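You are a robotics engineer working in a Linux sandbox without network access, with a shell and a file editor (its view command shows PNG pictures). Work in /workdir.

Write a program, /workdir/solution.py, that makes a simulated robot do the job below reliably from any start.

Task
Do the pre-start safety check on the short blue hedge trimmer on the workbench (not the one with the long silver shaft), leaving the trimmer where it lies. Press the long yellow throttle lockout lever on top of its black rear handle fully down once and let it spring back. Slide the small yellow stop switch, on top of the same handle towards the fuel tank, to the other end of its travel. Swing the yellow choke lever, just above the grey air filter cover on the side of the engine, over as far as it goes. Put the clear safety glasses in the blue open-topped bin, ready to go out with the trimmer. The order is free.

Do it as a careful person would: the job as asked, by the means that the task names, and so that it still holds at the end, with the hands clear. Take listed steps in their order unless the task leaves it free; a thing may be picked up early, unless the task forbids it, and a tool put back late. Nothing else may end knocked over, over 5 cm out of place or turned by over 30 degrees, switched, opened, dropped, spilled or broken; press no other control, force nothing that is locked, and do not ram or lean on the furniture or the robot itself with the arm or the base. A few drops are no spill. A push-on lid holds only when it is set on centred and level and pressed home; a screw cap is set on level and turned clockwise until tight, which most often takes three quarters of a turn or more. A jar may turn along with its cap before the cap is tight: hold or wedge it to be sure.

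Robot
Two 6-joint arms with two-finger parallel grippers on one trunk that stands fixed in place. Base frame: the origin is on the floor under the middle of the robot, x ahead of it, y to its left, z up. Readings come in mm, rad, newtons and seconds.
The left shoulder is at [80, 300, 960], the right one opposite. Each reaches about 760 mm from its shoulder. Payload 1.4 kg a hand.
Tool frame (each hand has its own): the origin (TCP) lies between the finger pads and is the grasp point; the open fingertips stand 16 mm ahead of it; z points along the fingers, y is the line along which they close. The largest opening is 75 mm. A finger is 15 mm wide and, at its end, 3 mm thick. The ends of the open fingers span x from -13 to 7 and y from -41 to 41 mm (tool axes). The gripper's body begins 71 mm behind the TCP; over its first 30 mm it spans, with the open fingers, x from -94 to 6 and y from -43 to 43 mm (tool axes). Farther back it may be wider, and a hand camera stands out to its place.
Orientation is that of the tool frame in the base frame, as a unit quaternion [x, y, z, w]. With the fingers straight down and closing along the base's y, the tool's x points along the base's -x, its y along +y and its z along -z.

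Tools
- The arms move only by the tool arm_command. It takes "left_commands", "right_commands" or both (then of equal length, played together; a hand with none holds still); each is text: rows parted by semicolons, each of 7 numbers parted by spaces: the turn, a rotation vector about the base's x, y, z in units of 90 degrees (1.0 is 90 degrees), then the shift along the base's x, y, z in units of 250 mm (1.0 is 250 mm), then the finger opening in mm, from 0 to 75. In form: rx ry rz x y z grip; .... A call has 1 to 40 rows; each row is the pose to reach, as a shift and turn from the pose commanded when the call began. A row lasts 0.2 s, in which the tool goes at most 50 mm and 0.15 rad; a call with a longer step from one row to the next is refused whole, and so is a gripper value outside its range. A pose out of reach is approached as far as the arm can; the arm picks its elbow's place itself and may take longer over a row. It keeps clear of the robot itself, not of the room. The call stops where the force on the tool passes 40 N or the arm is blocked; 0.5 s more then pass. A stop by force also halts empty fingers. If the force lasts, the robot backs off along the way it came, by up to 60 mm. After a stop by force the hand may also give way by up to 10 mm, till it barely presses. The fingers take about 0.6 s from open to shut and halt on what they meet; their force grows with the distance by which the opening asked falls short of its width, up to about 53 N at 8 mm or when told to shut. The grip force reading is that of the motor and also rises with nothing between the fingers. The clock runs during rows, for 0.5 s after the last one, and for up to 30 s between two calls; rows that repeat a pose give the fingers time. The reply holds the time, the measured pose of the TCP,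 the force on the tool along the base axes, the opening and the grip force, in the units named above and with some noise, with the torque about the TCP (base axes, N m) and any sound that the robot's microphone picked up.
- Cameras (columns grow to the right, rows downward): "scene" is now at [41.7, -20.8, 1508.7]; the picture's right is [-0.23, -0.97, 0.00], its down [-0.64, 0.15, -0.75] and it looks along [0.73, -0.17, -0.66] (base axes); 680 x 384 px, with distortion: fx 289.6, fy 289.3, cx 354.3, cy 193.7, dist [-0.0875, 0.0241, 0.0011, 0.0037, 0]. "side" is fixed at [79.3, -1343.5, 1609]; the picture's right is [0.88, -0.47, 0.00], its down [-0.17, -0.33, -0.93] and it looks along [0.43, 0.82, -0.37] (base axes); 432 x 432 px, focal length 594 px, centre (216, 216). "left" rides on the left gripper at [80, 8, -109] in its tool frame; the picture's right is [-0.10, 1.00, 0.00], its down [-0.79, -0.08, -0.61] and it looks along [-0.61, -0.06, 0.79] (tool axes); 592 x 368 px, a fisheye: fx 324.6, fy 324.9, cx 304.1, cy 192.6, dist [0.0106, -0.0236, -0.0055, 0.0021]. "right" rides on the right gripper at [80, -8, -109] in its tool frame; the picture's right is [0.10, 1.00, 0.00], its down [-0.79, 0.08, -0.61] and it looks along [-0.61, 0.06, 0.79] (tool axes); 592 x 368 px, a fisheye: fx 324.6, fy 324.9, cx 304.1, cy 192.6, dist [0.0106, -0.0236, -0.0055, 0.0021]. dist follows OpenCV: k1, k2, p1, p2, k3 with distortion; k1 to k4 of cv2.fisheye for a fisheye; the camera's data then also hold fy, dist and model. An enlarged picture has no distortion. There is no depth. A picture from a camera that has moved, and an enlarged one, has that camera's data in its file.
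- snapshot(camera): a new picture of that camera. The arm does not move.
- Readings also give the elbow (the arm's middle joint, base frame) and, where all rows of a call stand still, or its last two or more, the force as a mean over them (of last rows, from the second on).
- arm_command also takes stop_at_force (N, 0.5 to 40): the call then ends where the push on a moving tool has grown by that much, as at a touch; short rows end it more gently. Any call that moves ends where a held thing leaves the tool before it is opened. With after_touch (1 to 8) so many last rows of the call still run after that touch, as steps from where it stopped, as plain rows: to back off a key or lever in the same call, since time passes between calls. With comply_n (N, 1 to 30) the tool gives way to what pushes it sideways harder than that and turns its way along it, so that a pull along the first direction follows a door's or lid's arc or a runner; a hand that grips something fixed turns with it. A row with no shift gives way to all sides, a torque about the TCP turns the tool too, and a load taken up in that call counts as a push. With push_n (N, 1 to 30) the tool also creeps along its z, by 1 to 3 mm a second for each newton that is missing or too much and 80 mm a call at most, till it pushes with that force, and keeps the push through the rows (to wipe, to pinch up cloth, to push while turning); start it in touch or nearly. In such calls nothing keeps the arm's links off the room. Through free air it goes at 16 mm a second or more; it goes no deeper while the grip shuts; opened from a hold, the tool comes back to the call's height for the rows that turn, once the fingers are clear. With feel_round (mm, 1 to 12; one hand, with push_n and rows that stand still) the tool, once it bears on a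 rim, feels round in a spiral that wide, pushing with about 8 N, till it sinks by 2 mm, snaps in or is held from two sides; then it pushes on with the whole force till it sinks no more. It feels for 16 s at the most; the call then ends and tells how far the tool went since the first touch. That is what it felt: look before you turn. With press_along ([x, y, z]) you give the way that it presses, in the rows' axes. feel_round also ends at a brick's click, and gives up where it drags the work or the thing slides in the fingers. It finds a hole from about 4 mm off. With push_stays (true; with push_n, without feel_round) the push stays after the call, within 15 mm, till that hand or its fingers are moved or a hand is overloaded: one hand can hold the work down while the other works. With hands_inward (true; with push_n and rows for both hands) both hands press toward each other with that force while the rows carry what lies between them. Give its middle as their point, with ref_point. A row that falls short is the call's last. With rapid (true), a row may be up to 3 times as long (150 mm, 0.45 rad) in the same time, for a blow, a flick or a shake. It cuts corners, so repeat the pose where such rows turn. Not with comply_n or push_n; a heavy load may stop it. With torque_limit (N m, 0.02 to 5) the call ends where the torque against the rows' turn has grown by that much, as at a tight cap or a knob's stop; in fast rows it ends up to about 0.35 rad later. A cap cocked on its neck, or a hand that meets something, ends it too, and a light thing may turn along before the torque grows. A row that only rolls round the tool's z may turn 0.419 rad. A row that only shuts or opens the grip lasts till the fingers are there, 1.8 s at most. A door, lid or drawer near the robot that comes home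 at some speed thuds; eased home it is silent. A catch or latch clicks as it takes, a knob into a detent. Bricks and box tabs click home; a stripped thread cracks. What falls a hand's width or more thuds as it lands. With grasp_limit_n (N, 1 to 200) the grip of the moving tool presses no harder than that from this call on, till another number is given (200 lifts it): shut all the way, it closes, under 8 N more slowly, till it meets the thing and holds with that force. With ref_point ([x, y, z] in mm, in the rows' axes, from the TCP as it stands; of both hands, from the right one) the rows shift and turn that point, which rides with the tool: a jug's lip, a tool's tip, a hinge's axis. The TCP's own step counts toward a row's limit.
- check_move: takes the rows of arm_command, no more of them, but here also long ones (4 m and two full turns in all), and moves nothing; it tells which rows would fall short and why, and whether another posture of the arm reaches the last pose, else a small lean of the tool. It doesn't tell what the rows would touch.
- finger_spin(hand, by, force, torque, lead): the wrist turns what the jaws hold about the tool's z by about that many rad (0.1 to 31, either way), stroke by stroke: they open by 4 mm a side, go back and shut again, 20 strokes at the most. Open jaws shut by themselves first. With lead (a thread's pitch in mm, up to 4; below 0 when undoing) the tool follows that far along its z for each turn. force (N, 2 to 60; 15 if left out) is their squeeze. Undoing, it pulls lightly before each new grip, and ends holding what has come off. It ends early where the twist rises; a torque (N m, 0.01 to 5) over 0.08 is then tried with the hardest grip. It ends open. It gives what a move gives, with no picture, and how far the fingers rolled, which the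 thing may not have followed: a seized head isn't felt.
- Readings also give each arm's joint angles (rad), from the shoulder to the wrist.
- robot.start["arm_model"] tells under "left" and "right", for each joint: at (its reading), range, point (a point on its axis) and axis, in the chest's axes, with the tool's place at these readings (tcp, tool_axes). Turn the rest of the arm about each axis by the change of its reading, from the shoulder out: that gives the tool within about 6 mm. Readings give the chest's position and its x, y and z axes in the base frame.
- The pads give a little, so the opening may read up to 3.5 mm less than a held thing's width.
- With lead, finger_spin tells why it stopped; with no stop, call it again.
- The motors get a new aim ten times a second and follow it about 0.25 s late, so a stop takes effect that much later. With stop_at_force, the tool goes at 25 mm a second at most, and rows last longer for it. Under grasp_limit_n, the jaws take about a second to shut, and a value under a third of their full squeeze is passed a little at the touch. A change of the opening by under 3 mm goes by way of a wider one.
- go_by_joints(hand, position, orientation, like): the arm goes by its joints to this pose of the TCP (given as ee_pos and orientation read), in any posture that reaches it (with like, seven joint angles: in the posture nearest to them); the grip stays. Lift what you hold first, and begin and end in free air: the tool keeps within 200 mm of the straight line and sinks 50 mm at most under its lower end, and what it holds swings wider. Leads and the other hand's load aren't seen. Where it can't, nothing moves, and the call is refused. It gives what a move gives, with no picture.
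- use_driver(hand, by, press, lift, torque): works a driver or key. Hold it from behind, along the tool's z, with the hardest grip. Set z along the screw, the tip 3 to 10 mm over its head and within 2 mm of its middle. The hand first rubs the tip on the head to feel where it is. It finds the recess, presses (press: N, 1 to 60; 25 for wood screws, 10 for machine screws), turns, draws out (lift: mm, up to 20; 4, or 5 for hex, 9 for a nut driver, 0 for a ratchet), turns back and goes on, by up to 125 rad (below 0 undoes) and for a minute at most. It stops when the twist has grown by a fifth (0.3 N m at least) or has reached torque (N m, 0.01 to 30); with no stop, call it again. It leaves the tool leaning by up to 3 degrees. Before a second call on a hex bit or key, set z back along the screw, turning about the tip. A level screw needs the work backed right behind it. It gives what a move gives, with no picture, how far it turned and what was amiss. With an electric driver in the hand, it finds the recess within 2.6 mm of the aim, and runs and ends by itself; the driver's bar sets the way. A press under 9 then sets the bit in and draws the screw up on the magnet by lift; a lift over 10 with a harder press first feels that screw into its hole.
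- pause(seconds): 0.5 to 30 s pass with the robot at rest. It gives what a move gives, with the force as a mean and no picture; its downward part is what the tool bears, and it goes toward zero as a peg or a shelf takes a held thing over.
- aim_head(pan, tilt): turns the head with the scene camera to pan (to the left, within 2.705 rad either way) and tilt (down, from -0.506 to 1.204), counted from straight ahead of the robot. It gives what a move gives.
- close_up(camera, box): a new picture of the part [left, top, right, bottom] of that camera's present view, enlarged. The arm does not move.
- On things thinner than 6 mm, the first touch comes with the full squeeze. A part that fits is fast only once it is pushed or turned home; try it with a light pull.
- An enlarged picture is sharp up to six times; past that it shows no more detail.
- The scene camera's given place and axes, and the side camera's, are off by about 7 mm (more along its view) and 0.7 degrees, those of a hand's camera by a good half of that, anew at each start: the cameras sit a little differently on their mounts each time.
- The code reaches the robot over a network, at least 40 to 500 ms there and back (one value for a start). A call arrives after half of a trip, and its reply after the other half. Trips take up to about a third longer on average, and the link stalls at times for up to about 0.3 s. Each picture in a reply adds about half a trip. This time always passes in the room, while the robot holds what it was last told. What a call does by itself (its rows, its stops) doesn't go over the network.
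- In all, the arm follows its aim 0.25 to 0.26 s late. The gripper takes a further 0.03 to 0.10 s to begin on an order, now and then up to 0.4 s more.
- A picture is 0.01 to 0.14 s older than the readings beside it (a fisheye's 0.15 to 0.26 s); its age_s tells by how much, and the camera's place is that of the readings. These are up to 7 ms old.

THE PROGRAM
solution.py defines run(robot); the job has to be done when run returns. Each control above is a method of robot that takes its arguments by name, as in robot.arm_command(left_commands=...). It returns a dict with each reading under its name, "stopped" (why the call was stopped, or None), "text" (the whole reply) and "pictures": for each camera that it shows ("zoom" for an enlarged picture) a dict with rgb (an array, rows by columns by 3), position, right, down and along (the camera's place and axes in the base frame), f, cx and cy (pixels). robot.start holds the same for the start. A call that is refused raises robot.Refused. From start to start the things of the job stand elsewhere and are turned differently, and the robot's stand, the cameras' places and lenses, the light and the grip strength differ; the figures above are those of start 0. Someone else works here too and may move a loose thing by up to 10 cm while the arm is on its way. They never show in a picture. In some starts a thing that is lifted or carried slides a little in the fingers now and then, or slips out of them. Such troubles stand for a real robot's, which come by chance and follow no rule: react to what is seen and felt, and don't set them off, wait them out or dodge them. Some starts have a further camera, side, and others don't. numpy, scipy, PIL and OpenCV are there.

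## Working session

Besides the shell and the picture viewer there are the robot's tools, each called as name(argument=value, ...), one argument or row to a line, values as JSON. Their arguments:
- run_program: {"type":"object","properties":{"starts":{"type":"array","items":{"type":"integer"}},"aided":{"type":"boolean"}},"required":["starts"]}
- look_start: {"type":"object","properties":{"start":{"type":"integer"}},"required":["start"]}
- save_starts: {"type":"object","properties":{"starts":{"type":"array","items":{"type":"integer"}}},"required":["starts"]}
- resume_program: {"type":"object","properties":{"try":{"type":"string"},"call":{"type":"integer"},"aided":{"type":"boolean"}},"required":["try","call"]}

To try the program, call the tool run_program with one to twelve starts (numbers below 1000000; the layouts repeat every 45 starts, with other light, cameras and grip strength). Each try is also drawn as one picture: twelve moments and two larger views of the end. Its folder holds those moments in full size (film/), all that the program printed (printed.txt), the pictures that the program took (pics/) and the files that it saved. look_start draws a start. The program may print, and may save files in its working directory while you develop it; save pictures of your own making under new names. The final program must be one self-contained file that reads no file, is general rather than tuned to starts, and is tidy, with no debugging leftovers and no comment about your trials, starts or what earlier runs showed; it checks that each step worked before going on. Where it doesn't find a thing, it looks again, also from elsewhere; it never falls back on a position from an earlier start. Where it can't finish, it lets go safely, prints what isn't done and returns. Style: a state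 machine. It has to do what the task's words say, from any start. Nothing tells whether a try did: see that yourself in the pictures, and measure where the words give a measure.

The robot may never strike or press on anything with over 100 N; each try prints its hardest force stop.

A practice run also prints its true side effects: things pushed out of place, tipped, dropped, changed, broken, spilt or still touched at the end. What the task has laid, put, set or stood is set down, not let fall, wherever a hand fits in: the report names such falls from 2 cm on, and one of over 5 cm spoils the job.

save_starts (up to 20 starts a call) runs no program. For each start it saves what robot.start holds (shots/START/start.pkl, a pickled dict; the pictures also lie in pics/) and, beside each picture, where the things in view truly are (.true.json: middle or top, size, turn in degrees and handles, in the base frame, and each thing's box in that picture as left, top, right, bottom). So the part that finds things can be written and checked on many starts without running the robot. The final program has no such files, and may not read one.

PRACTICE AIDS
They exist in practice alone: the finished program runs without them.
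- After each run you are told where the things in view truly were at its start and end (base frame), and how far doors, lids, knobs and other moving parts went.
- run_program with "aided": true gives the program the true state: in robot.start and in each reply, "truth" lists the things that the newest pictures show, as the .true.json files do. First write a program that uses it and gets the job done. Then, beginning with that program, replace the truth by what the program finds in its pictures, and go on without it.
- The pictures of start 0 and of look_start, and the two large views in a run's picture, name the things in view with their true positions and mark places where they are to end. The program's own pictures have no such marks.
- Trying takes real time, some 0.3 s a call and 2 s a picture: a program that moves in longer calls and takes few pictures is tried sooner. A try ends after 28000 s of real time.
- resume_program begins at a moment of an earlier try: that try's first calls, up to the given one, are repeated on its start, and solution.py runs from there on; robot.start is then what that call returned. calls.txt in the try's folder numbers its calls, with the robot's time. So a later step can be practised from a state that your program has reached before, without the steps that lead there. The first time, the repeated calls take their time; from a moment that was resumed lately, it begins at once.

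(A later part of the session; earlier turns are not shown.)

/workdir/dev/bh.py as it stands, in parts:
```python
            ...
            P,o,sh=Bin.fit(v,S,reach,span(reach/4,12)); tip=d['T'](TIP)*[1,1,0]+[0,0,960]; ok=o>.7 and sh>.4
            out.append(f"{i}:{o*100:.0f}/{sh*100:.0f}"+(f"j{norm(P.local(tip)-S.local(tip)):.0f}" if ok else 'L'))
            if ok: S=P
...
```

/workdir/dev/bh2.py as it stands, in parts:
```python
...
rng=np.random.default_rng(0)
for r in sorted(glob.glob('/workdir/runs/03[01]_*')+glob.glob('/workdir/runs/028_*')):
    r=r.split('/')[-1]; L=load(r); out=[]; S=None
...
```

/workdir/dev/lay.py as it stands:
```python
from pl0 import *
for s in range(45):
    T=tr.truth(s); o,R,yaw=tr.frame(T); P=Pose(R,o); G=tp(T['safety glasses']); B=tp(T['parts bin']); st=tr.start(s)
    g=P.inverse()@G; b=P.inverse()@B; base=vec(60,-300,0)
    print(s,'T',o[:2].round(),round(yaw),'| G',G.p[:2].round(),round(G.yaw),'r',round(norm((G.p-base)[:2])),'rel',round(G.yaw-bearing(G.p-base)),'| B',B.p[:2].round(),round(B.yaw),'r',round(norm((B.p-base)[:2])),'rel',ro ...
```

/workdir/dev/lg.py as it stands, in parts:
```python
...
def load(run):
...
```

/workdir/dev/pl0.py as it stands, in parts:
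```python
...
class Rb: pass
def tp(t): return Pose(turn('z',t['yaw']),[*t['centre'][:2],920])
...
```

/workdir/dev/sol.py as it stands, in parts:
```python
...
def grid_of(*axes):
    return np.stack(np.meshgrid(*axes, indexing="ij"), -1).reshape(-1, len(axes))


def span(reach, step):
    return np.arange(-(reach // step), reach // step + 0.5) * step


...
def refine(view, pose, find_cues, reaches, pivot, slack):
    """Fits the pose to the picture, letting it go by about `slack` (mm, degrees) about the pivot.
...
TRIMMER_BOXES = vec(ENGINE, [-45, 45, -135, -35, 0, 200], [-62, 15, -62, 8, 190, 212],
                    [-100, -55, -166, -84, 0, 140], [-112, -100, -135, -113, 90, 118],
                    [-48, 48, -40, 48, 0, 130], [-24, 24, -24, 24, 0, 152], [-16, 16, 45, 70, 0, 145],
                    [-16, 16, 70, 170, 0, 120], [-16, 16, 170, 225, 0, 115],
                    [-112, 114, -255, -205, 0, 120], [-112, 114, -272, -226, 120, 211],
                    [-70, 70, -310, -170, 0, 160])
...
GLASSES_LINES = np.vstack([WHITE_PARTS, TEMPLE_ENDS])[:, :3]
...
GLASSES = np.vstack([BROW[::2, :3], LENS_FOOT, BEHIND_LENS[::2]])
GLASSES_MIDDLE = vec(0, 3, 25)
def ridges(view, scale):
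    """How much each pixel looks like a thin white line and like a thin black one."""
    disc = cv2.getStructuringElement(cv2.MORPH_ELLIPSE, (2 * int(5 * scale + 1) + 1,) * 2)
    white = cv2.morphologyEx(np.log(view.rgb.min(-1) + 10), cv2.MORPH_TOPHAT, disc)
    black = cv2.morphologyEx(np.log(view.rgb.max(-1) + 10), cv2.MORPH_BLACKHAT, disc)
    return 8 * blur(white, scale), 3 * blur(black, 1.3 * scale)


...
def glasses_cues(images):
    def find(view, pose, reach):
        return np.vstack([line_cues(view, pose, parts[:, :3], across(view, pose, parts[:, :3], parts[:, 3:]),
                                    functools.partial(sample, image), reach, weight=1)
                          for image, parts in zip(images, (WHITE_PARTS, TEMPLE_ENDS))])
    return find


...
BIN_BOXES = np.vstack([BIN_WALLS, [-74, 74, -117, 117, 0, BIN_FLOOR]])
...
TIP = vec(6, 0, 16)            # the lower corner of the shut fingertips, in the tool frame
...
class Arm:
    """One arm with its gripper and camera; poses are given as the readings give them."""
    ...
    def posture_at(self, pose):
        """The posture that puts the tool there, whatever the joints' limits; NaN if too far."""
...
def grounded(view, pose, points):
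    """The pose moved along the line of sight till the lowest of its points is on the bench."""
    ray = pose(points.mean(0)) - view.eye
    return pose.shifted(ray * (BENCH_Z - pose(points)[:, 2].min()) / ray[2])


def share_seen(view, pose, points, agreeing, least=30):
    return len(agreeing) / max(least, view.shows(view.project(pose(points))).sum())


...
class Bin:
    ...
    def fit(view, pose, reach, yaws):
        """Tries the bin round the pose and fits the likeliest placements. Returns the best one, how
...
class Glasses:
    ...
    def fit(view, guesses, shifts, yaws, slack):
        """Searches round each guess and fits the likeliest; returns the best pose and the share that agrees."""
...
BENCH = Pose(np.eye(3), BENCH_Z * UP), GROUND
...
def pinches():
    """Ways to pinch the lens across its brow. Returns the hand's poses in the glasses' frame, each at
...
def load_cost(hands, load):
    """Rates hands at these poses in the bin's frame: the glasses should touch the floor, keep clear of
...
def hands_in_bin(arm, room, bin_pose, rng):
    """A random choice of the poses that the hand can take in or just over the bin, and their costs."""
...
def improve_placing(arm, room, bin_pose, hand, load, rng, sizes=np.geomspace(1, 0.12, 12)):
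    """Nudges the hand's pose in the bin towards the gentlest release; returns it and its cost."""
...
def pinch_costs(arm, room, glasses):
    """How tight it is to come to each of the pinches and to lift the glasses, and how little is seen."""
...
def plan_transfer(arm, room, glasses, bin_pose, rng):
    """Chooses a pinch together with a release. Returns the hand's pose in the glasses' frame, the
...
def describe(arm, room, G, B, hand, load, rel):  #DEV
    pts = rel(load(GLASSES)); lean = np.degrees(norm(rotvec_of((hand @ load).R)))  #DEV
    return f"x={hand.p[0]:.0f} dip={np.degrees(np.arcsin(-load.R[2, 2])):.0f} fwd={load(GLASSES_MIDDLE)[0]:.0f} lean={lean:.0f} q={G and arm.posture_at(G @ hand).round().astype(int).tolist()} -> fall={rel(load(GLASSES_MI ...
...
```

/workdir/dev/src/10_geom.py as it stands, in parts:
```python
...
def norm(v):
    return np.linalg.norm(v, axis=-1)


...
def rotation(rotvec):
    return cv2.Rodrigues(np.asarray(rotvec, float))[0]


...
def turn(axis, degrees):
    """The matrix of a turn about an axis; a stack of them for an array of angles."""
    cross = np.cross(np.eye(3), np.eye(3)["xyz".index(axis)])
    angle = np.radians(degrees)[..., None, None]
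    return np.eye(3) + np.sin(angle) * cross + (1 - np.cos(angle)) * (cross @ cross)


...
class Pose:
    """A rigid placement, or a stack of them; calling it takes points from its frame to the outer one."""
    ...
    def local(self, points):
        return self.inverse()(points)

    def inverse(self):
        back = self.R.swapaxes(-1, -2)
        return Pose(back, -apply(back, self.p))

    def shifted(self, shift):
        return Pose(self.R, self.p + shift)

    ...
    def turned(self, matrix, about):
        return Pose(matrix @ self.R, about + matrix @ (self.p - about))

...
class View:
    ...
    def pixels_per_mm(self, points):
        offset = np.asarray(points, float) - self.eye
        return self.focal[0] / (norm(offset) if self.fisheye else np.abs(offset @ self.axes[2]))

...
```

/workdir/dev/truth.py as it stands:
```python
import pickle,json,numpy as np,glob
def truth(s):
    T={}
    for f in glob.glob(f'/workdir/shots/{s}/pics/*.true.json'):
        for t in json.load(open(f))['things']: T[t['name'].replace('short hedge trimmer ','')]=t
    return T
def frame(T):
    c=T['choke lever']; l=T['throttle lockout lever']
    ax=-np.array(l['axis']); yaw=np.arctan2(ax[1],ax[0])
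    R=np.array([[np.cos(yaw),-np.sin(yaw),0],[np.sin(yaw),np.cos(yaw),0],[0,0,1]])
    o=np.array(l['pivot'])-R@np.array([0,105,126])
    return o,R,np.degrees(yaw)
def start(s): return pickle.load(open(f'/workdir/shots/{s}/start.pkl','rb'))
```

```bash
cd /workdir/dev; cat > t8.py <<'EOF'
from lg import *
import glob,time,truth as tr
for r in sorted(glob.glob('/workdir/runs/03[01]_*')+glob.glob('/workdir/runs/028_*')):
    r=r.split('/')[-1]; L=load(r); out=[]; T=None
    for i,d in enumerate(L):
        if d['name']=='trimmer' and T is None: T=d['P']
        if d['name']=='bin' and d['T'] and 1<d['gap']<15: out.append(str(T.local(d['T'].p).round().astype(int).tolist()).replace(' ',''))
    print(r[9:],*out[:3])
EOF
python3 t8.py; python3 lay.py | cut -c1-150; grep -v "^ L\|travel" ../runs/031_start64/notes.txt | head -30 | cut -c1-200; cat ../runs/031_start64/printed.txt | head
```

```text
68 [-127,-460,164] [-11,-602,241] [8,-592,194]
69 [-134,-541,200] [42,-530,241] [59,-532,189]
73 [-172,-538,192] [-46,-649,249] [-28,-651,189]
76 [-160,-465,180] [-13,-467,233] [0,-466,189]
81 [-190,-451,145] [-78,-536,228] [-63,-535,175]
89 [-183,-475,234] [-48,-523,217] [-27,-520,176]
46 [-211,-501,206] [-129,-525,200] [-113,-529,143]
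48 [-329,-505,192] [-133,-485,178] [-123,-481,129]
49 [-221,-597,221] [-128,-564,189] [-111,-567,137]
51 [-186,-596,213] [-80,-618,225] [-72,-622,170]
53 [-120,-510,190] [87,-441,164] [96,-442,115]
54 [-208,-559,213] [-73,-568,186] [-74,-565,136]
55 [-195,-461,237] [-34,-521,188] [-24,-525,136]
56 [-211,-494,217] [-88,-535,185] [-72,-539,141]
57 [-188,-411,215] [-79,-486,188] [-78,-484,143]
58 [-238,-584,189] [-145,-499,159] [-134,-507,102]
59 [-223,-465,205] [-104,-498,171] [-94,-501,114]
61 [-128,-504,200] [-49,-540,163] [-34,-544,107]
62 [-277,-464,190] [-72,-525,170] [-68,-535,113]
64 [-126,-539,216] [2,-611,168] [15,-621,124]
65 [-117,-453,180] [-200,-163,31] [-198,-602,185]
66 [-183,-538,200] [-105,-579,179] [-105,-574,120]
67 [-196,-569,201] [-118,-610,167] [-102,-609,114]
70 [-70,-472,219] [52,-548,204] [67,-553,156]
71 [-244,-468,197] [-62,-558,180] [-56,-564,112]
72 [-211,-511,224] [-86,-518,175] [-69,-518,121]
0 T [690.  54.] 0 | G [ 502. -185.] 76 r 457 rel 61 | B [ 656. -563.] -96 r 651 rel -72 | inT [-188. -239.] [ -34. -617.] True
1 T [690. 140.] 0 | G [ 547. -215.] -177 r 494 rel -187 | B [ 610. -404.] 38 r 560 rel 49 | inT [-143. -355.] [ -80. -544.] True
2 T [690. 170.] 0 | G [ 541. -123.] 93 r 513 rel 73 | B [ 599. -405.] -40 r 549 rel -29 | inT [-149. -293.] [ -91. -575.] True
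3 T [590. 201.] 0 | G [ 431. -153.] 175 r 399 rel 153 | B [ 494. -311.] -108 r 434 rel -107 | inT [-159. -354.] [ -96. -512.] True
4 T [690. 210.] 0 | G [528. -68.] -103 r 522 rel -129 | B [ 614. -343.] 124 r 556 rel 128 | inT [-162. -278.] [ -76. -553.] True
5 T [590.  32.] 0 | G [ 410. -226.] -67 r 358 rel -79 | B [ 545. -572.] -12 r 556 rel 17 | inT [-180. -258.] [ -45. -604.] True
6 T [690. 187.] 0 | G [515. -66.] -65 r 512 rel -92 | B [ 646. -426.] 63 r 599 rel 75 | inT [-175. -253.] [ -44. -613.] True
7 T [740.  69.] 0 | G [ 588. -116.] 86 r 559 rel 67 | B [ 626. -400.] -49 r 575 rel -39 | inT [-152. -185.] [-114. -469.] True
8 T [590. 165.] 0 | G [ 412. -128.] 61 r 392 rel 35 | B [ 621. -302.] 151 r 561 rel 151 | inT [-178. -293.] [  31. -467.] True
9 T [690. 125.] 0 | G [498. -90.] 74 r 486 rel 48 | B [ 673. -403.] -71 r 622 rel -61 | inT [-192. -215.] [ -17. -528.] True
10 T [690. 145.] 0 | G [ 567. -247.] -171 r 510 rel -177 | B [ 699. -420.] -110 r 650 rel -99 | inT [-123. -392.] [   9. -565.] True
11 T [590. 122.] 0 | G [ 460. -188.] -90 r 415 rel -106 | B [ 519. -402.] -92 r 470 rel -79 | inT [-130. -310.] [ -71. -524.] True
12 T [640.  -1.] 0 | G [ 502. -357.] 174 r 446 rel 181 | B [ 548. -526.] 180 r 538 rel 205 | inT [-138. -356.] [ -92. -525.] True
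13 T [690. 153.] 0 | G [ 561. -157.] -90 r 521 rel -106 | B [ 598. -358.] 114 r 541 rel 120 | inT [-129. -310.] [ -92. -511.] True
14 T [590.  24.] 0 | G [ 389. -211.] -91 r 341 rel -106 | B [ 489. -496.] -113 r 472 rel -88 | inT [-201. -235.] [-101. -520.] True
15 T [ 580. -537.] -45 | G [ 300. -580.] 23 r 369 rel 72 | B [ 167. -877.] 112 r 587 rel 191 | inT [-168. -228.] [ -52. -532.] True
16 T [540.  94.] 0 | G [ 411. -216.] -90 r 361 rel -103 | B [ 533. -445.] -116 r 495 rel -99 | inT [-129. -310.] [  -7. -539.] True
17 T [590. 106.] 0 | G [ 431. -154.] 89 r 399 rel 68 | B [ 542. -413.] -99 r 495 rel -86 | inT [-159. -260.] [ -48. -519.] True
18 T [627. 380.] 0 | G [498.  70.] -90 r 573 rel -130 | B [ 638. -194.] -146 r 588 rel -156 | inT [-129. -310.] [  11. -574.] True
19 T [540. 130.] 0 | G [ 384. -192.] 83 r 342 rel 65 | B [ 554. -453.] 168 r 517 rel 185 | inT [-156. -322.] [  14. -583.] True
20 T [590.  37.] 0 | G [ 418. -156.] -69 r 386 rel -91 | B [ 545. -547.] 158 r 544 rel 185 | inT [-172. -193.] [ -45. -584.] True
21 T [590.  37.] 0 | G [ 428. -244.] -92 r 372 rel -101 | B [ 480. -533.] -166 r 480 rel -137 | inT [-162. -281.] [-110. -570.] True
22 T [590.  63.] 0 | G [ 461. -247.] -90 r 404 rel -98 | B [ 471. -534.] -43 r 473 rel -13 | inT [-129. -310.] [-119. -597.] True
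23 T [740. 158.] 0 | G [ 552. -105.] 73 r 529 rel 51 | B [ 773. -396.] 109 r 719 rel 117 | inT [-188. -263.] [  33. -554.] True
24 T [690. 123.] 0 | G [ 494. -108.] -97 r 475 rel -121 | B [ 714. -461.] -15 r 674 rel -1 | inT [-196. -231.] [  24. -584.] True
25 T [549. 130.] 0 | G [ 420. -180.] -90 r 379 rel -108 | B [ 617. -391.] 39 r 564 rel 48 | inT [-129. -310.] [  68. -521.] True
26 T [590.  84.] 0 | G [413. -95.] 59 r 408 rel 29 | B [ 576. -458.] -84 r 540 rel -67 | inT [-177. -179.] [ -14. -542.] True
27 T [590. 149.] 0 | G [ 413. -141.] -73 r 387 rel -97 | B [ 525. -398.] -94 r 475 rel -82 | inT [-177. -290.] [ -65. -547.] True
28 T [740. 197.] 0 | G [ 566. -120.] -116 r 537 rel -136 | B [ 727. -383.] 157 r 672 rel 164 | inT [-174. -317.] [ -13. -580.] True
29 T [640. 217.] 0 | G [486. -69.] -96 r 485 rel -124 | B [ 609. -337.] 46 r 550 rel 50 | inT [-154. -286.] [ -31. -554.] True
30 T [690. 241.] 0 | G [513. -75.] 61 r 506 rel 35 | B [ 703. -361.] -156 r 646 rel -151 | inT [-177. -316.] [  13. -602.] True
31 T [740.   3.] 0 | G [ 557. -389.] -103 r 505 rel -93 | B [ 734. -474.] -173 r 696 rel -159 | inT [-183. -392.] [  -6. -477.] True
32 T [690. 227.] 0 | G [512. -67.] 121 r 509 rel 94 | B [ 668. -340.] 61 r 609 rel 65 | inT [-178. -294.] [ -22. -567.] True
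33 T [640. 204.] 0 | G [ 463. -117.] -113 r 443 rel -137 | B [ 607. -318.] 95 r 547 rel 97 | inT [-177. -321.] [ -33. -522.] True
34 T [640.  33.] 0 | G [ 457. -208.] 86 r 408 rel 73 | B [ 559. -546.] -138 r 556 rel -112 | inT [-183. -241.] [ -81. -579.] True
35 T [590. 145.] 0 | G [426. -73.] -110 r 431 rel -142 | B [ 587. -408.] 154 r 538 rel 166 | inT [-164. -218.] [  -3. -553.] True
36 T [740. 198.] 0 | G [549.  10.] 103 r 579 rel 71 | B [ 751. -378.] -146 r 695 rel -140 | inT [-191. -188.] [  11. -576.] True
37 T [590. 217.] 0 | G [429. -16.] -80 r 466 rel -118 | B [ 525. -313.] 53 r 465 rel 55 | inT [-161. -233.] [ -65. -530.] True
38 T [525. 180.] 0 | G [ 435. -178.] -5 r 394 rel -23 | B [ 535. -354.] 88 r 478 rel 94 | inT [ -90. -358.] [  10. -534.] True
39 T [640. 217.] 0 | G [511. -93.] -90 r 496 rel -115 | B [ 603. -340.] 52 r 544 rel 56 | inT [-129. -310.] [ -37. -557.] True
40 T [590. 218.] 0 | G [ 564. -145.] -179 r 527 rel -196 | B [ 579. -320.] -60 r 519 rel -58 | inT [ -26. -363.] [ -11. -538.] True
41 T [540. 203.] 0 | G [349. -97.] 92 r 353 rel 57 | B [ 569. -373.] 50 r 514 rel 58 | inT [-191. -300.] [  29. -576.] True
42 T [590.  66.] 0 | G [ 427. -208.] -96 r 378 rel -110 | B [ 487. -484.] -115 r 465 rel -92 | inT [-163. -274.] [-103. -550.] True
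43 T [690. 161.] 0 | G [513. -92.] 112 r 498 rel 87 | B [ 668. -405.] -42 r 617 rel -32 | inT [-177. -253.] [ -22. -566.] True
44 T [733. 180.] 0 | G [ 711. -202.] -169 r 658 rel -178 | B [ 716. -388.] 6 r 662 rel 14 | inT [ -22. -382.] [ -17. -568.] True
   switch 0.05 76 68 46 24 2 -15 -23
   choke 0.00 486 464 427 380 328 278 223
TASK glasses 1
shift right [ 3.9  1.  -1.2]
plan 1868 101 18 [10] x=-32 dip=72 fwd=-21 lean=0 q=[12, 10, 99, 60, -14, -52] -> fall=0 low=1 tilt=11 roll=-11 clear=1 q=[-14, 47, 43, 68, 0, -30]
gap 4.3
  !! stopped in row 4 (right hand): the held thing left the tool; the commanded pose is now the measured one []
TROUBLE the right arm was stopped: stopped in row 4 (right hand): the held thing left the tool; the commanded pose is now the measured one
release [ 0.  -0.9  0.8] 0.1 [1.8 0.2 1.8]
[([392.0, -197.0, 941.0], 80.0, 0, [920.0, 963.0]), ([554.0, -453.0, 982.0], 168.0, 0, [920.0, 1045.0])]
gap 0.0
   switch 0.07 67 62 41 25 2 -15 -24
   choke 0.00 485 464 426 382 329 276 223
TASK glasses 2
plan 1913 82 15 [11] x=-42 dip=72 fwd=-27 lean=0 q=[8, 12, 96, 61, -15, -50] -> fall=-0 low=2 tilt=7 roll=-7 clear=4 q=[-19, 48, 41, 70, -3, -27]
gap 4.5
  load 4.4 [([404.0, -207.0, 988.0], 84.0, 11, [952.0, 1024.0]), ([554.0, -453.0, 982.0], 168.0, 0, [920.0, 1045.0])]
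  load 4.3 [([447.0, -396.0, 1140.0], 8.0, 8, [1108.0, 1171.0]), ([554.0, -453.0, 982.0], 168.0, 0, [920.0, 1045.0])]
replan 8 x=-41 dip=71 fwd=-25 lean=0 q=None -> fall=0 low=2 tilt=10 roll=-9 clear=4 q=[-19, 56, 29, 75, -2, -30]
  load 4.3 [([563.0, -452.0, 1076.0], 32.0, 16, [1048.0, 1104.0]), ([554.0, -453.0, 982.0], 168.0, 0, [920.0, 1045.0])]
replan 9 x=-39 dip=71 fwd=-23 lean=0 q=None -> fall=0 low=0 tilt=12 roll=-12 clear=3 q=[-18, 55, 30, 74, 0, -31]
  load 4.3 [([575.0, -464.0, 1031.0], 32.0, 16, [999.0, 1064.0]), ([554.0, -453.0, 982.0], 168.0, 0, [920.0, 1045.0])]
replan 8 x=-39 dip=71 fwd=-23 lean=0 q=None -> fall=0 low=1 tilt=11 roll=-10 clear=3 q=[-19, 54, 30, 73, -2, -30]
  load 4.3 [([577.0, -458.0, 991.0], 33.0, 12, [958.0, 1024.0]), ([554.0, -453.0, 982.0], 168.0, 0, [920.0, 1045.0])]
replan 8 x=-39 dip=71 fwd=-23 lean=0 q=None -> fall=0 low=1 tilt=11 roll=-10 clear=3 q=[-19, 55, 30, 73, -2, -31]
release [ -3.9   1.5 -12.2] 4.8 [ 4.7 -3.4  6. ]
[([583.0, -459.0, 953.0], 37.0, 8, [922.0, 983.0]), ([555.0, -453.0, 982.0], 168.0, 0, [920.0, 1045.0])]
gap 0.2
  pale 1464 0.6
[([580.0, -458.0, 945.0], 35.0, 0, [924.0, 967.0]), ([555.0, -453.0, 982.0], 168.0, 0, [920.0, 1045.0])]
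Trouble: the right arm was stopped: stopped in row 4 (right hand): the held thing left the tool; the commanded pose is now the measured one.
The whole job is done.
```

```bash
cd /workdir/dev; cat > bh3.py <<'EOF'
from lg import *
import glob,time
rng=np.random.default_rng(0)
for r in sorted(glob.glob('/workdir/runs/03[01]_*')+glob.glob('/workdir/runs/028_*')):
    r=r.split('/')[-1]; L=load(r); out=[]; S=None; n=0
    for i,d in enumerate(L):
        if d['name']=='bin' and not d['T'] and d['found']: H=S=grounded(d['v'],d['P'],np.zeros((1,3))); n=0
        if d['name']=='bin' and d['T'] and 1<d['gap']<15 and n<2:
            v=d['v']; reach=d['reach'] or 20; n+=1
            S,o,sh=Bin.fit(v,S,reach,span(reach/4,12)); tip=d['T'](TIP)*[1,1,0]+[0,0,960]
            if n==2:
                out.append(f"{i}:{o*100:.0f}/{sh*100:.0f}")
                for off in (0,30,30,90):
                    P,o,sh=Bin.fit(v,H.shifted(turn('z',rng.uniform(0,360))@[off,0,0]),110,span(110/4,12)); out.append(f"{o*100:.0f}/{sh*100:.0f}d{norm(P.local(tip)-S.local(tip)):.0f}")
    print(r[9:],*out)
EOF
time python3 bh3.py
```

```text
68 13:72/53 53/53d2 70/53d3 61/57d3 65/57d4
69 18:9/0 0/0d24 9/0d68 0/0d46 7/0d91
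73 12:65/27 44/27d3 33/40d135 38/43d126 47/33d85
76 12:88/23 80/23d5 81/27d24 83/30d44 90/20d87
81 11:94/89 91/92d0 91/89d0 93/92d0 93/89d0
89 12:86/75 79/75d0 79/75d0 79/75d1 83/75d0
46 14:96/85 71/54d25 71/53d107 81/47d107 83/44d105
48 11:88/87 87/83d2 88/83d1 89/87d1 79/83d2
49 11:88/89 83/89d0 83/89d0 82/89d0 85/89d0
51 11:83/53 75/53d2 82/53d2 80/53d1 78/53d1
53 17:87/87 66/87d0 77/87d0 80/87d0 88/87d0
54 20:94/83 84/55d61 86/72d50 94/70d28 83/67d36
55 11:87/83 88/83d1 88/80d1 89/83d0 83/87d10
56 12:89/83 80/83d0 81/83d0 80/83d0 84/83d0
57 13:90/90 81/90d0 83/90d0 80/90d0 83/90d0
58 37:88/78 83/73d1 82/71d1 83/79d2 77/73d1
59 11:83/73 85/73d0 85/73d1 80/73d0 84/73d0
61 11:90/67 87/63d0 87/67d0 88/63d0 88/67d0
62 11:95/97 96/93d2 93/97d0 94/97d0 88/93d1
64 21:93/86 86/88d1 86/86d0 86/86d0 92/86d0
65 9:0/0 0/0d47 0/0d63 0/0d64 0/0d115 21:83/83 79/83d0 77/83d0 78/83d0 78/83d0
66 12:92/80 79/83d0 78/80d1 81/80d0 83/80d0
67 11:88/57 84/53d31 84/57d0 86/53d0 82/57d1
70 12:91/77 89/70d2 86/70d2 83/70d2 82/70d3
71 13:91/80 87/80d1 87/77d13 89/80d0 92/80d1
72 11:81/77 80/77d0 78/70d25 76/70d24 83/77d0
real	1m53.006s
user	1m52.412s
sys	0m0.237s
```

```bash
cd /workdir/dev; cat > t9.py <<'EOF'
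from lg import *
import glob,time
for r in sorted(glob.glob('/workdir/runs/03[01]_*')):
    r=r.split('/')[-1]; L=load(r); out=[]; A=None; last=None
    for i,d in enumerate(L):
        if d['name']=='glasses' and not d['T']: A=None
        if d['name']=='glasses' and d['T'] and d['gap']<15:
            v=d['v']; T=d['T']
            if last is not None and np.allclose(last,T.p): continue
            last=T.p
            first=A is None
            if first: A=T.inverse()@Pose(*d['prior'])
            images=ridges(v,v.pixels_per_mm((T@A)(GLASSES_MIDDLE)))
            P,ag=refine(v,T@A,glasses_cues(images),(7,4,2.5,2),T.p,(4,2)); sh=share_seen(v,P,GLASSES_LINES,ag)
            swung=[(T@A).turned(rotation(np.radians(a)*T.R[:,1]),T.p) for a in span(70,7)]
            W,shw=Glasses.fit(v,swung,grid_of(span(18,3),span(3,3),span(18,3))@T.R.T,(0,),(8,6))
            dd=lambda X: norm(X(GLASSES)-(T@A)(GLASSES)).max()
            out.append(f"{i}:{sh*100:.0f}d{dd(P):.0f}/{shw*100:.0f}d{dd(W):.0f}")
            if first: A=T.inverse()@(P if sh>=shw else W)
    print(r[9:],*out)
EOF
time python3 t9.py
```

```text
46 10:85d7/73d11 12:68d3/73d27 13:77d3/65d23 15:83d3/71d3
48 7:65d5/51d33 9:56d5/40d29 10:60d4/40d40 12:60d5/33d30 14:44d6/65d12
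49 7:67d6/67d25 9:80d2/53d11 10:79d4/53d27 12:82d11/64d25
51 7:90d6/91d10 9:95d2/95d2 10:86d4/88d5
53 13:86d8/80d9 15:58d11/73d13 16:65d9/71d10 18:63d11/71d12 20:38d5/42d31
54 15:53d6/56d14 17:58d5/51d14 18:56d5/40d26 21:77d5/42d31 23:63d6/62d9
55 7:66d5/58d32 9:62d1/49d5 10:67d2/49d37 12:65d2/55d3
56 8:98d3/97d4 10:93d9/98d10 11:97d10/97d10 13:97d9/97d10 15:85d10/87d10
57 8:79d4/69d22 10:47d8/80d13 12:39d10/73d16 14:41d9/73d15 16:39d8/69d15
58 33:55d8/69d18 35:83d6/64d42 36:88d4/60d36
59 7:76d6/71d6 9:76d2/76d2 10:84d2/76d2 12:78d2/75d3 14:82d2/76d3
61 7:91d5/87d6 9:89d2/89d2 10:92d3/89d3 12:92d2/89d2 14:89d2/87d2
62 7:85d11/56d14 9:68d7/56d13 10:67d4/51d21 12:69d4/58d49 14:69d4/49d20
64 17:67d7/55d22 19:64d3/51d12 20:72d7/60d31 22:54d3/51d26
65 7:75d7/67d23 17:81d12/90d14 19:98d2/98d2 20:95d2/95d2
66 8:87d2/87d5 10:89d7/91d8 11:85d4/89d4 13:95d6/95d6 15:87d7/87d8
67 7:94d5/91d7 9:93d2/93d3 10:91d3/91d4 12:81d4/89d5 14:87d4/93d5
70 8:77d5/91d9 10:95d6/96d8 11:89d6/91d7
71 8:48d1/49d25 11:70d8/55d39 12:77d7/56d16 14:40d5/33d41 17:0d0/31d23
72 7:80d9/75d9 9:80d1/71d3 10:76d2/69d4 12:78d3/71d4 14:76d4/69d5
real	0m29.970s
user	0m29.839s
sys	0m0.243s
```

```bash
cd /workdir/dev; cat > pl4.py <<'EOF'
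from pl0 import tr,Rb,tp,time,sys
from sol import *
for s in map(int,sys.argv[1:]):
    T=tr.truth(s); r=Rb(); r.start=tr.start(s); o,R,yaw=tr.frame(T); P=Pose(R,o); G=tp(T['safety glasses']); B=tp(T['parts bin'])
    arm=Arm(r,'right'); room=[BENCH,(P,TRIMMER_BOXES),(B,BIN_BOXES)]; t0=time.time()
    c=pinch_costs(arm,room,G); t1=time.time(); H=pinches()[0]
    print(s,'pinch time',round(t1-t0,2),'n<60',(c.min(1)<60).sum())
    for i in np.argsort(c.min(1))[:8]:
        j=c[i].argmin(); h=H[i,j]; load=H[i,0].inverse(); print('  ',round(c[i,j]),'x',round(h.p[0]),'dip',round(np.degrees(np.arcsin(-load.R[2,2]))),'fwd',round(load(GLASSES_MIDDLE)[0]),'lean',j,arm.posture_at(G@h).round())
    plan_transfer(arm,room,G,B,np.random.default_rng(0))
print(T['safety glasses']); print(T['safety glasses left temple'])
EOF
python3 pl4.py 36 44
```

```text
36 pinch time 0.02 n<60 22
   11 x -49 dip 48 fwd -20 lean 0 [ 22.  51.  43.  54. -29. -37.]
   12 x -48 dip 42 fwd -16 lean 0 [ 21.  45.  57.  41. -33. -36.]
   14 x -38 dip 42 fwd -12 lean 0 [ 21.  53.  40.  54. -38. -44.]
   15 x -38 dip 36 fwd -8 lean 0 [ 19.  48.  54.  41. -43. -42.]
   15 x -41 dip 54 fwd -18 lean 1 [ 25.  54.  35.  59. -22. -48.]
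   15 x -40 dip 48 fwd -15 lean 1 [ 24.  48.  50.  48. -27. -48.]
   15 x -47 dip 36 fwd -12 lean 0 [ 20.  41.  67.  30. -37. -33.]
   16 x -50 dip 54 fwd -23 lean 1 [ 25.  48.  48.  51. -17. -41.]
plan 506 22 130 [19] x=-20 dip=60 fwd=-10 lean=20 q=[28, 58, 28, 64, -20, -67] -> fall=37 low=13 tilt=49 roll=-23 clear=0 q=[10, 66, 29, 23, 59, 1]
44 pinch time 0.02 n<60 12
   12 x -2 dip 36 fwd 9 lean 0 [10. 57. 41. 28. -1. -1.]
   13 x 17 dip 42 fwd -2 lean 0 [ 9. 59. 32. 41. -8. -7.]
   15 x 16 dip 36 fwd 0 lean 0 [ 8. 50. 53. 23. -9. -6.]
   17 x 39 dip 48 fwd -15 lean 1 [  8.  58.  31.  49. -13. -29.]
   17 x 37 dip 42 fwd -12 lean 3 [  9.  45.  62.  23.  -9. -34.]
   18 x 27 dip 36 fwd -5 lean 1 [  8.  46.  61.  19. -10. -20.]
   18 x 28 dip 42 fwd -7 lean 1 [  9.  51.  48.  33.  -8. -20.]
   19 x 37 dip 36 fwd -8 lean 3 [  8.  41.  71.  12. -13. -33.]
plan 486 12 483 [32] x=46 dip=42 fwd=-16 lean=20 q=[7, 43, 64, 24, -17, -41] -> fall=42 low=12 tilt=51 roll=42 clear=2 q=[-4, 54, 27, 55, 5, 79]
{'name': 'safety glasses', 'centre': [711.0, -202.0, 941.0], 'size': [144.0, 41.0, 43.0], 'yaw': -169.0, 'tilt': 0, 'foot_top_z': [920.0, 963.0], 'box': [-27, 349, 29, 416]}
{'name': 'safety glasses left temple', 'centre': [722.0, -231.0, 947.0], 'handles': [[717.0, -233.0, 952.0]], 'moves': 'turns', 'axis': [0.0, 0.0, 1.0], 'pivot': [784.0, -216.0, 954.0], 'now': -0.0, 'shut_open': [0.0, 88.0], 'box': [-19, 372, 11, 402]}
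```

View /workdir/shots/44/pics/000_scene.png

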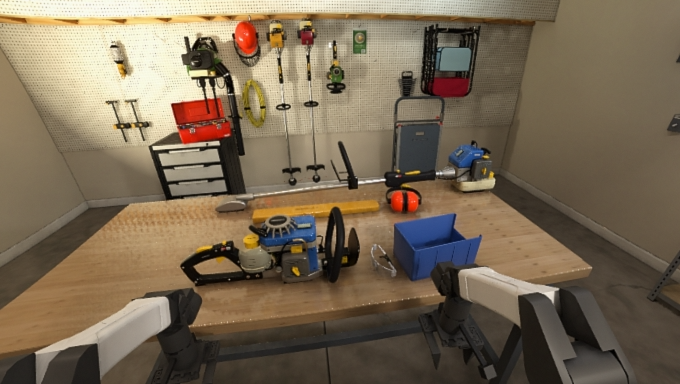

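```bash
cd /workdir/dev; cat > pl5.py <<'EOF'
from pl0 import tr,Rb,tp,time,sys
from sol import *
for s in map(int,sys.argv[1:]):
    T=tr.truth(s); r=Rb(); r.start=tr.start(s); o,R,yaw=tr.frame(T); P=Pose(R,o); G=tp(T['safety glasses']); B=tp(T['parts bin'])
    arm=Arm(r,'right'); room=[BENCH,(P,TRIMMER_BOXES),(B,BIN_BOXES)]; t0=time.time(); rng=np.random.default_rng(0)
    hands,tight=hands_in_bin(arm,room,B,rng); H,c0=pinches(); res=[]
    for i in range(len(c0)):
        if c0[i].min()<40:
            load=H[i,0].inverse(); more=tight+load_cost(hands,load); res.append((more.min(),i,load,hands[more.argmin()]))
    res.sort(key=lambda r:r[0]); print(s,len(res),round(time.time()-t0,1))
    for m,i,load,rel in res[:6]:
        rel,cost=improve_placing(arm,room,B,rel,load,rng); print('  ',round(m),round(cost),round(c0[i].min()),describe(arm,room,None,B,H[i,0],load,rel))
EOF
python3 pl5.py 36 44 23 31
```

```text
36 248 0.6
   19 15 5 x=-18 dip=48 fwd=17 lean=0 q=None -> fall=13 low=0 tilt=24 roll=9 clear=9 q=[2, 63, 30, 24, 20, 20]
   19 13 8 x=-30 dip=42 fwd=23 lean=0 q=None -> fall=10 low=0 tilt=18 roll=8 clear=7 q=[2, 63, 31, 23, 20, 19]
   22 12 6 x=-19 dip=42 fwd=18 lean=0 q=None -> fall=9 low=0 tilt=19 roll=10 clear=3 q=[2, 63, 32, 21, 20, 21]
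   25 8 11 x=-31 dip=36 fwd=22 lean=0 q=None -> fall=5 low=1 tilt=14 roll=10 clear=4 q=[2, 64, 31, 23, 19, 21]
   26 8 7 x=-20 dip=36 fwd=17 lean=0 q=None -> fall=4 low=1 tilt=12 roll=9 clear=4 q=[2, 64, 30, 25, 17, 19]
   29 20 4 x=1 dip=54 fwd=5 lean=0 q=None -> fall=16 low=0 tilt=28 roll=-2 clear=4 q=[3, 63, 32, 23, 19, 8]
44 248 0.5
   48 40 7 x=-44 dip=84 fwd=28 lean=0 q=None -> fall=30 low=2 tilt=60 roll=7 clear=3 q=[-5, 55, 30, 42, -15, -2]
   50 35 7 x=-45 dip=90 fwd=30 lean=0 q=None -> fall=27 low=3 tilt=54 roll=3 clear=1 q=[-4, 56, 30, 42, -11, -5]
   52 30 10 x=47 dip=66 fwd=34 lean=0 q=None -> fall=23 low=1 tilt=38 roll=-12 clear=2 q=[-5, 59, 30, 30, 5, -12]
   54 31 11 x=47 dip=72 fwd=34 lean=0 q=None -> fall=26 low=2 tilt=45 roll=-9 clear=3 q=[-8, 59, 31, 28, 0, -10]
   56 44 8 x=-34 dip=84 fwd=22 lean=0 q=None -> fall=32 low=4 tilt=60 roll=0 clear=1 q=[-4, 56, 31, 40, -7, -5]
   56 31 12 x=46 dip=78 fwd=33 lean=0 q=None -> fall=29 low=2 tilt=50 roll=-10 clear=5 q=[-6, 58, 30, 30, 8, -7]
23 248 0.3
   105 47 11 x=45 dip=84 fwd=32 lean=0 q=None -> fall=33 low=2 tilt=59 roll=-16 clear=1 q=[-8, 59, 29, 28, 15, -10]
   155 73 7 x=-45 dip=84 fwd=32 lean=0 q=None -> fall=46 low=11 tilt=63 roll=22 clear=1 q=[-14, 58, 31, 23, -16, 17]
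   181 49 11 x=45 dip=90 fwd=30 lean=0 q=None -> fall=34 low=2 tilt=65 roll=-15 clear=4 q=[-8, 59, 30, 26, 9, -12]
   185 44 12 x=46 dip=78 fwd=33 lean=0 q=None -> fall=32 low=1 tilt=57 roll=-16 clear=2 q=[-9, 60, 31, 21, 3, -17]
   199 52 8 x=36 dip=84 fwd=25 lean=0 q=None -> fall=36 low=2 tilt=63 roll=-15 clear=2 q=[-10, 60, 31, 21, -6, -18]
   199 144 11 x=-34 dip=78 fwd=20 lean=0 q=None -> fall=44 low=4 tilt=69 roll=23 clear=2 q=[-7, 57, 27, 39, 9, 33]
31 248 0.4
   92 53 7 x=-45 dip=84 fwd=32 lean=0 q=None -> fall=36 low=6 tilt=61 roll=9 clear=1 q=[-6, 61, 27, 25, 8, 13]
   118 53 11 x=45 dip=90 fwd=30 lean=0 q=None -> fall=37 low=8 tilt=62 roll=-10 clear=1 q=[-12, 58, 29, 31, 8, -7]
   123 44 6 x=-46 dip=78 fwd=33 lean=0 q=None -> fall=32 low=9 tilt=53 roll=0 clear=1 q=[-9, 60, 30, 26, -14, -6]
   140 48 7 x=-45 dip=90 fwd=30 lean=0 q=None -> fall=35 low=6 tilt=61 roll=8 clear=1 q=[-8, 57, 31, 32, -4, 7]
   162 64 8 x=-36 dip=84 fwd=25 lean=0 q=None -> fall=44 low=11 tilt=57 roll=16 clear=1 q=[-13, 57, 30, 32, -22, 6]
   169 50 7 x=-47 dip=72 fwd=34 lean=0 q=None -> fall=38 low=11 tilt=50 roll=12 clear=1 q=[-7, 60, 30, 23, 1, 13]
```

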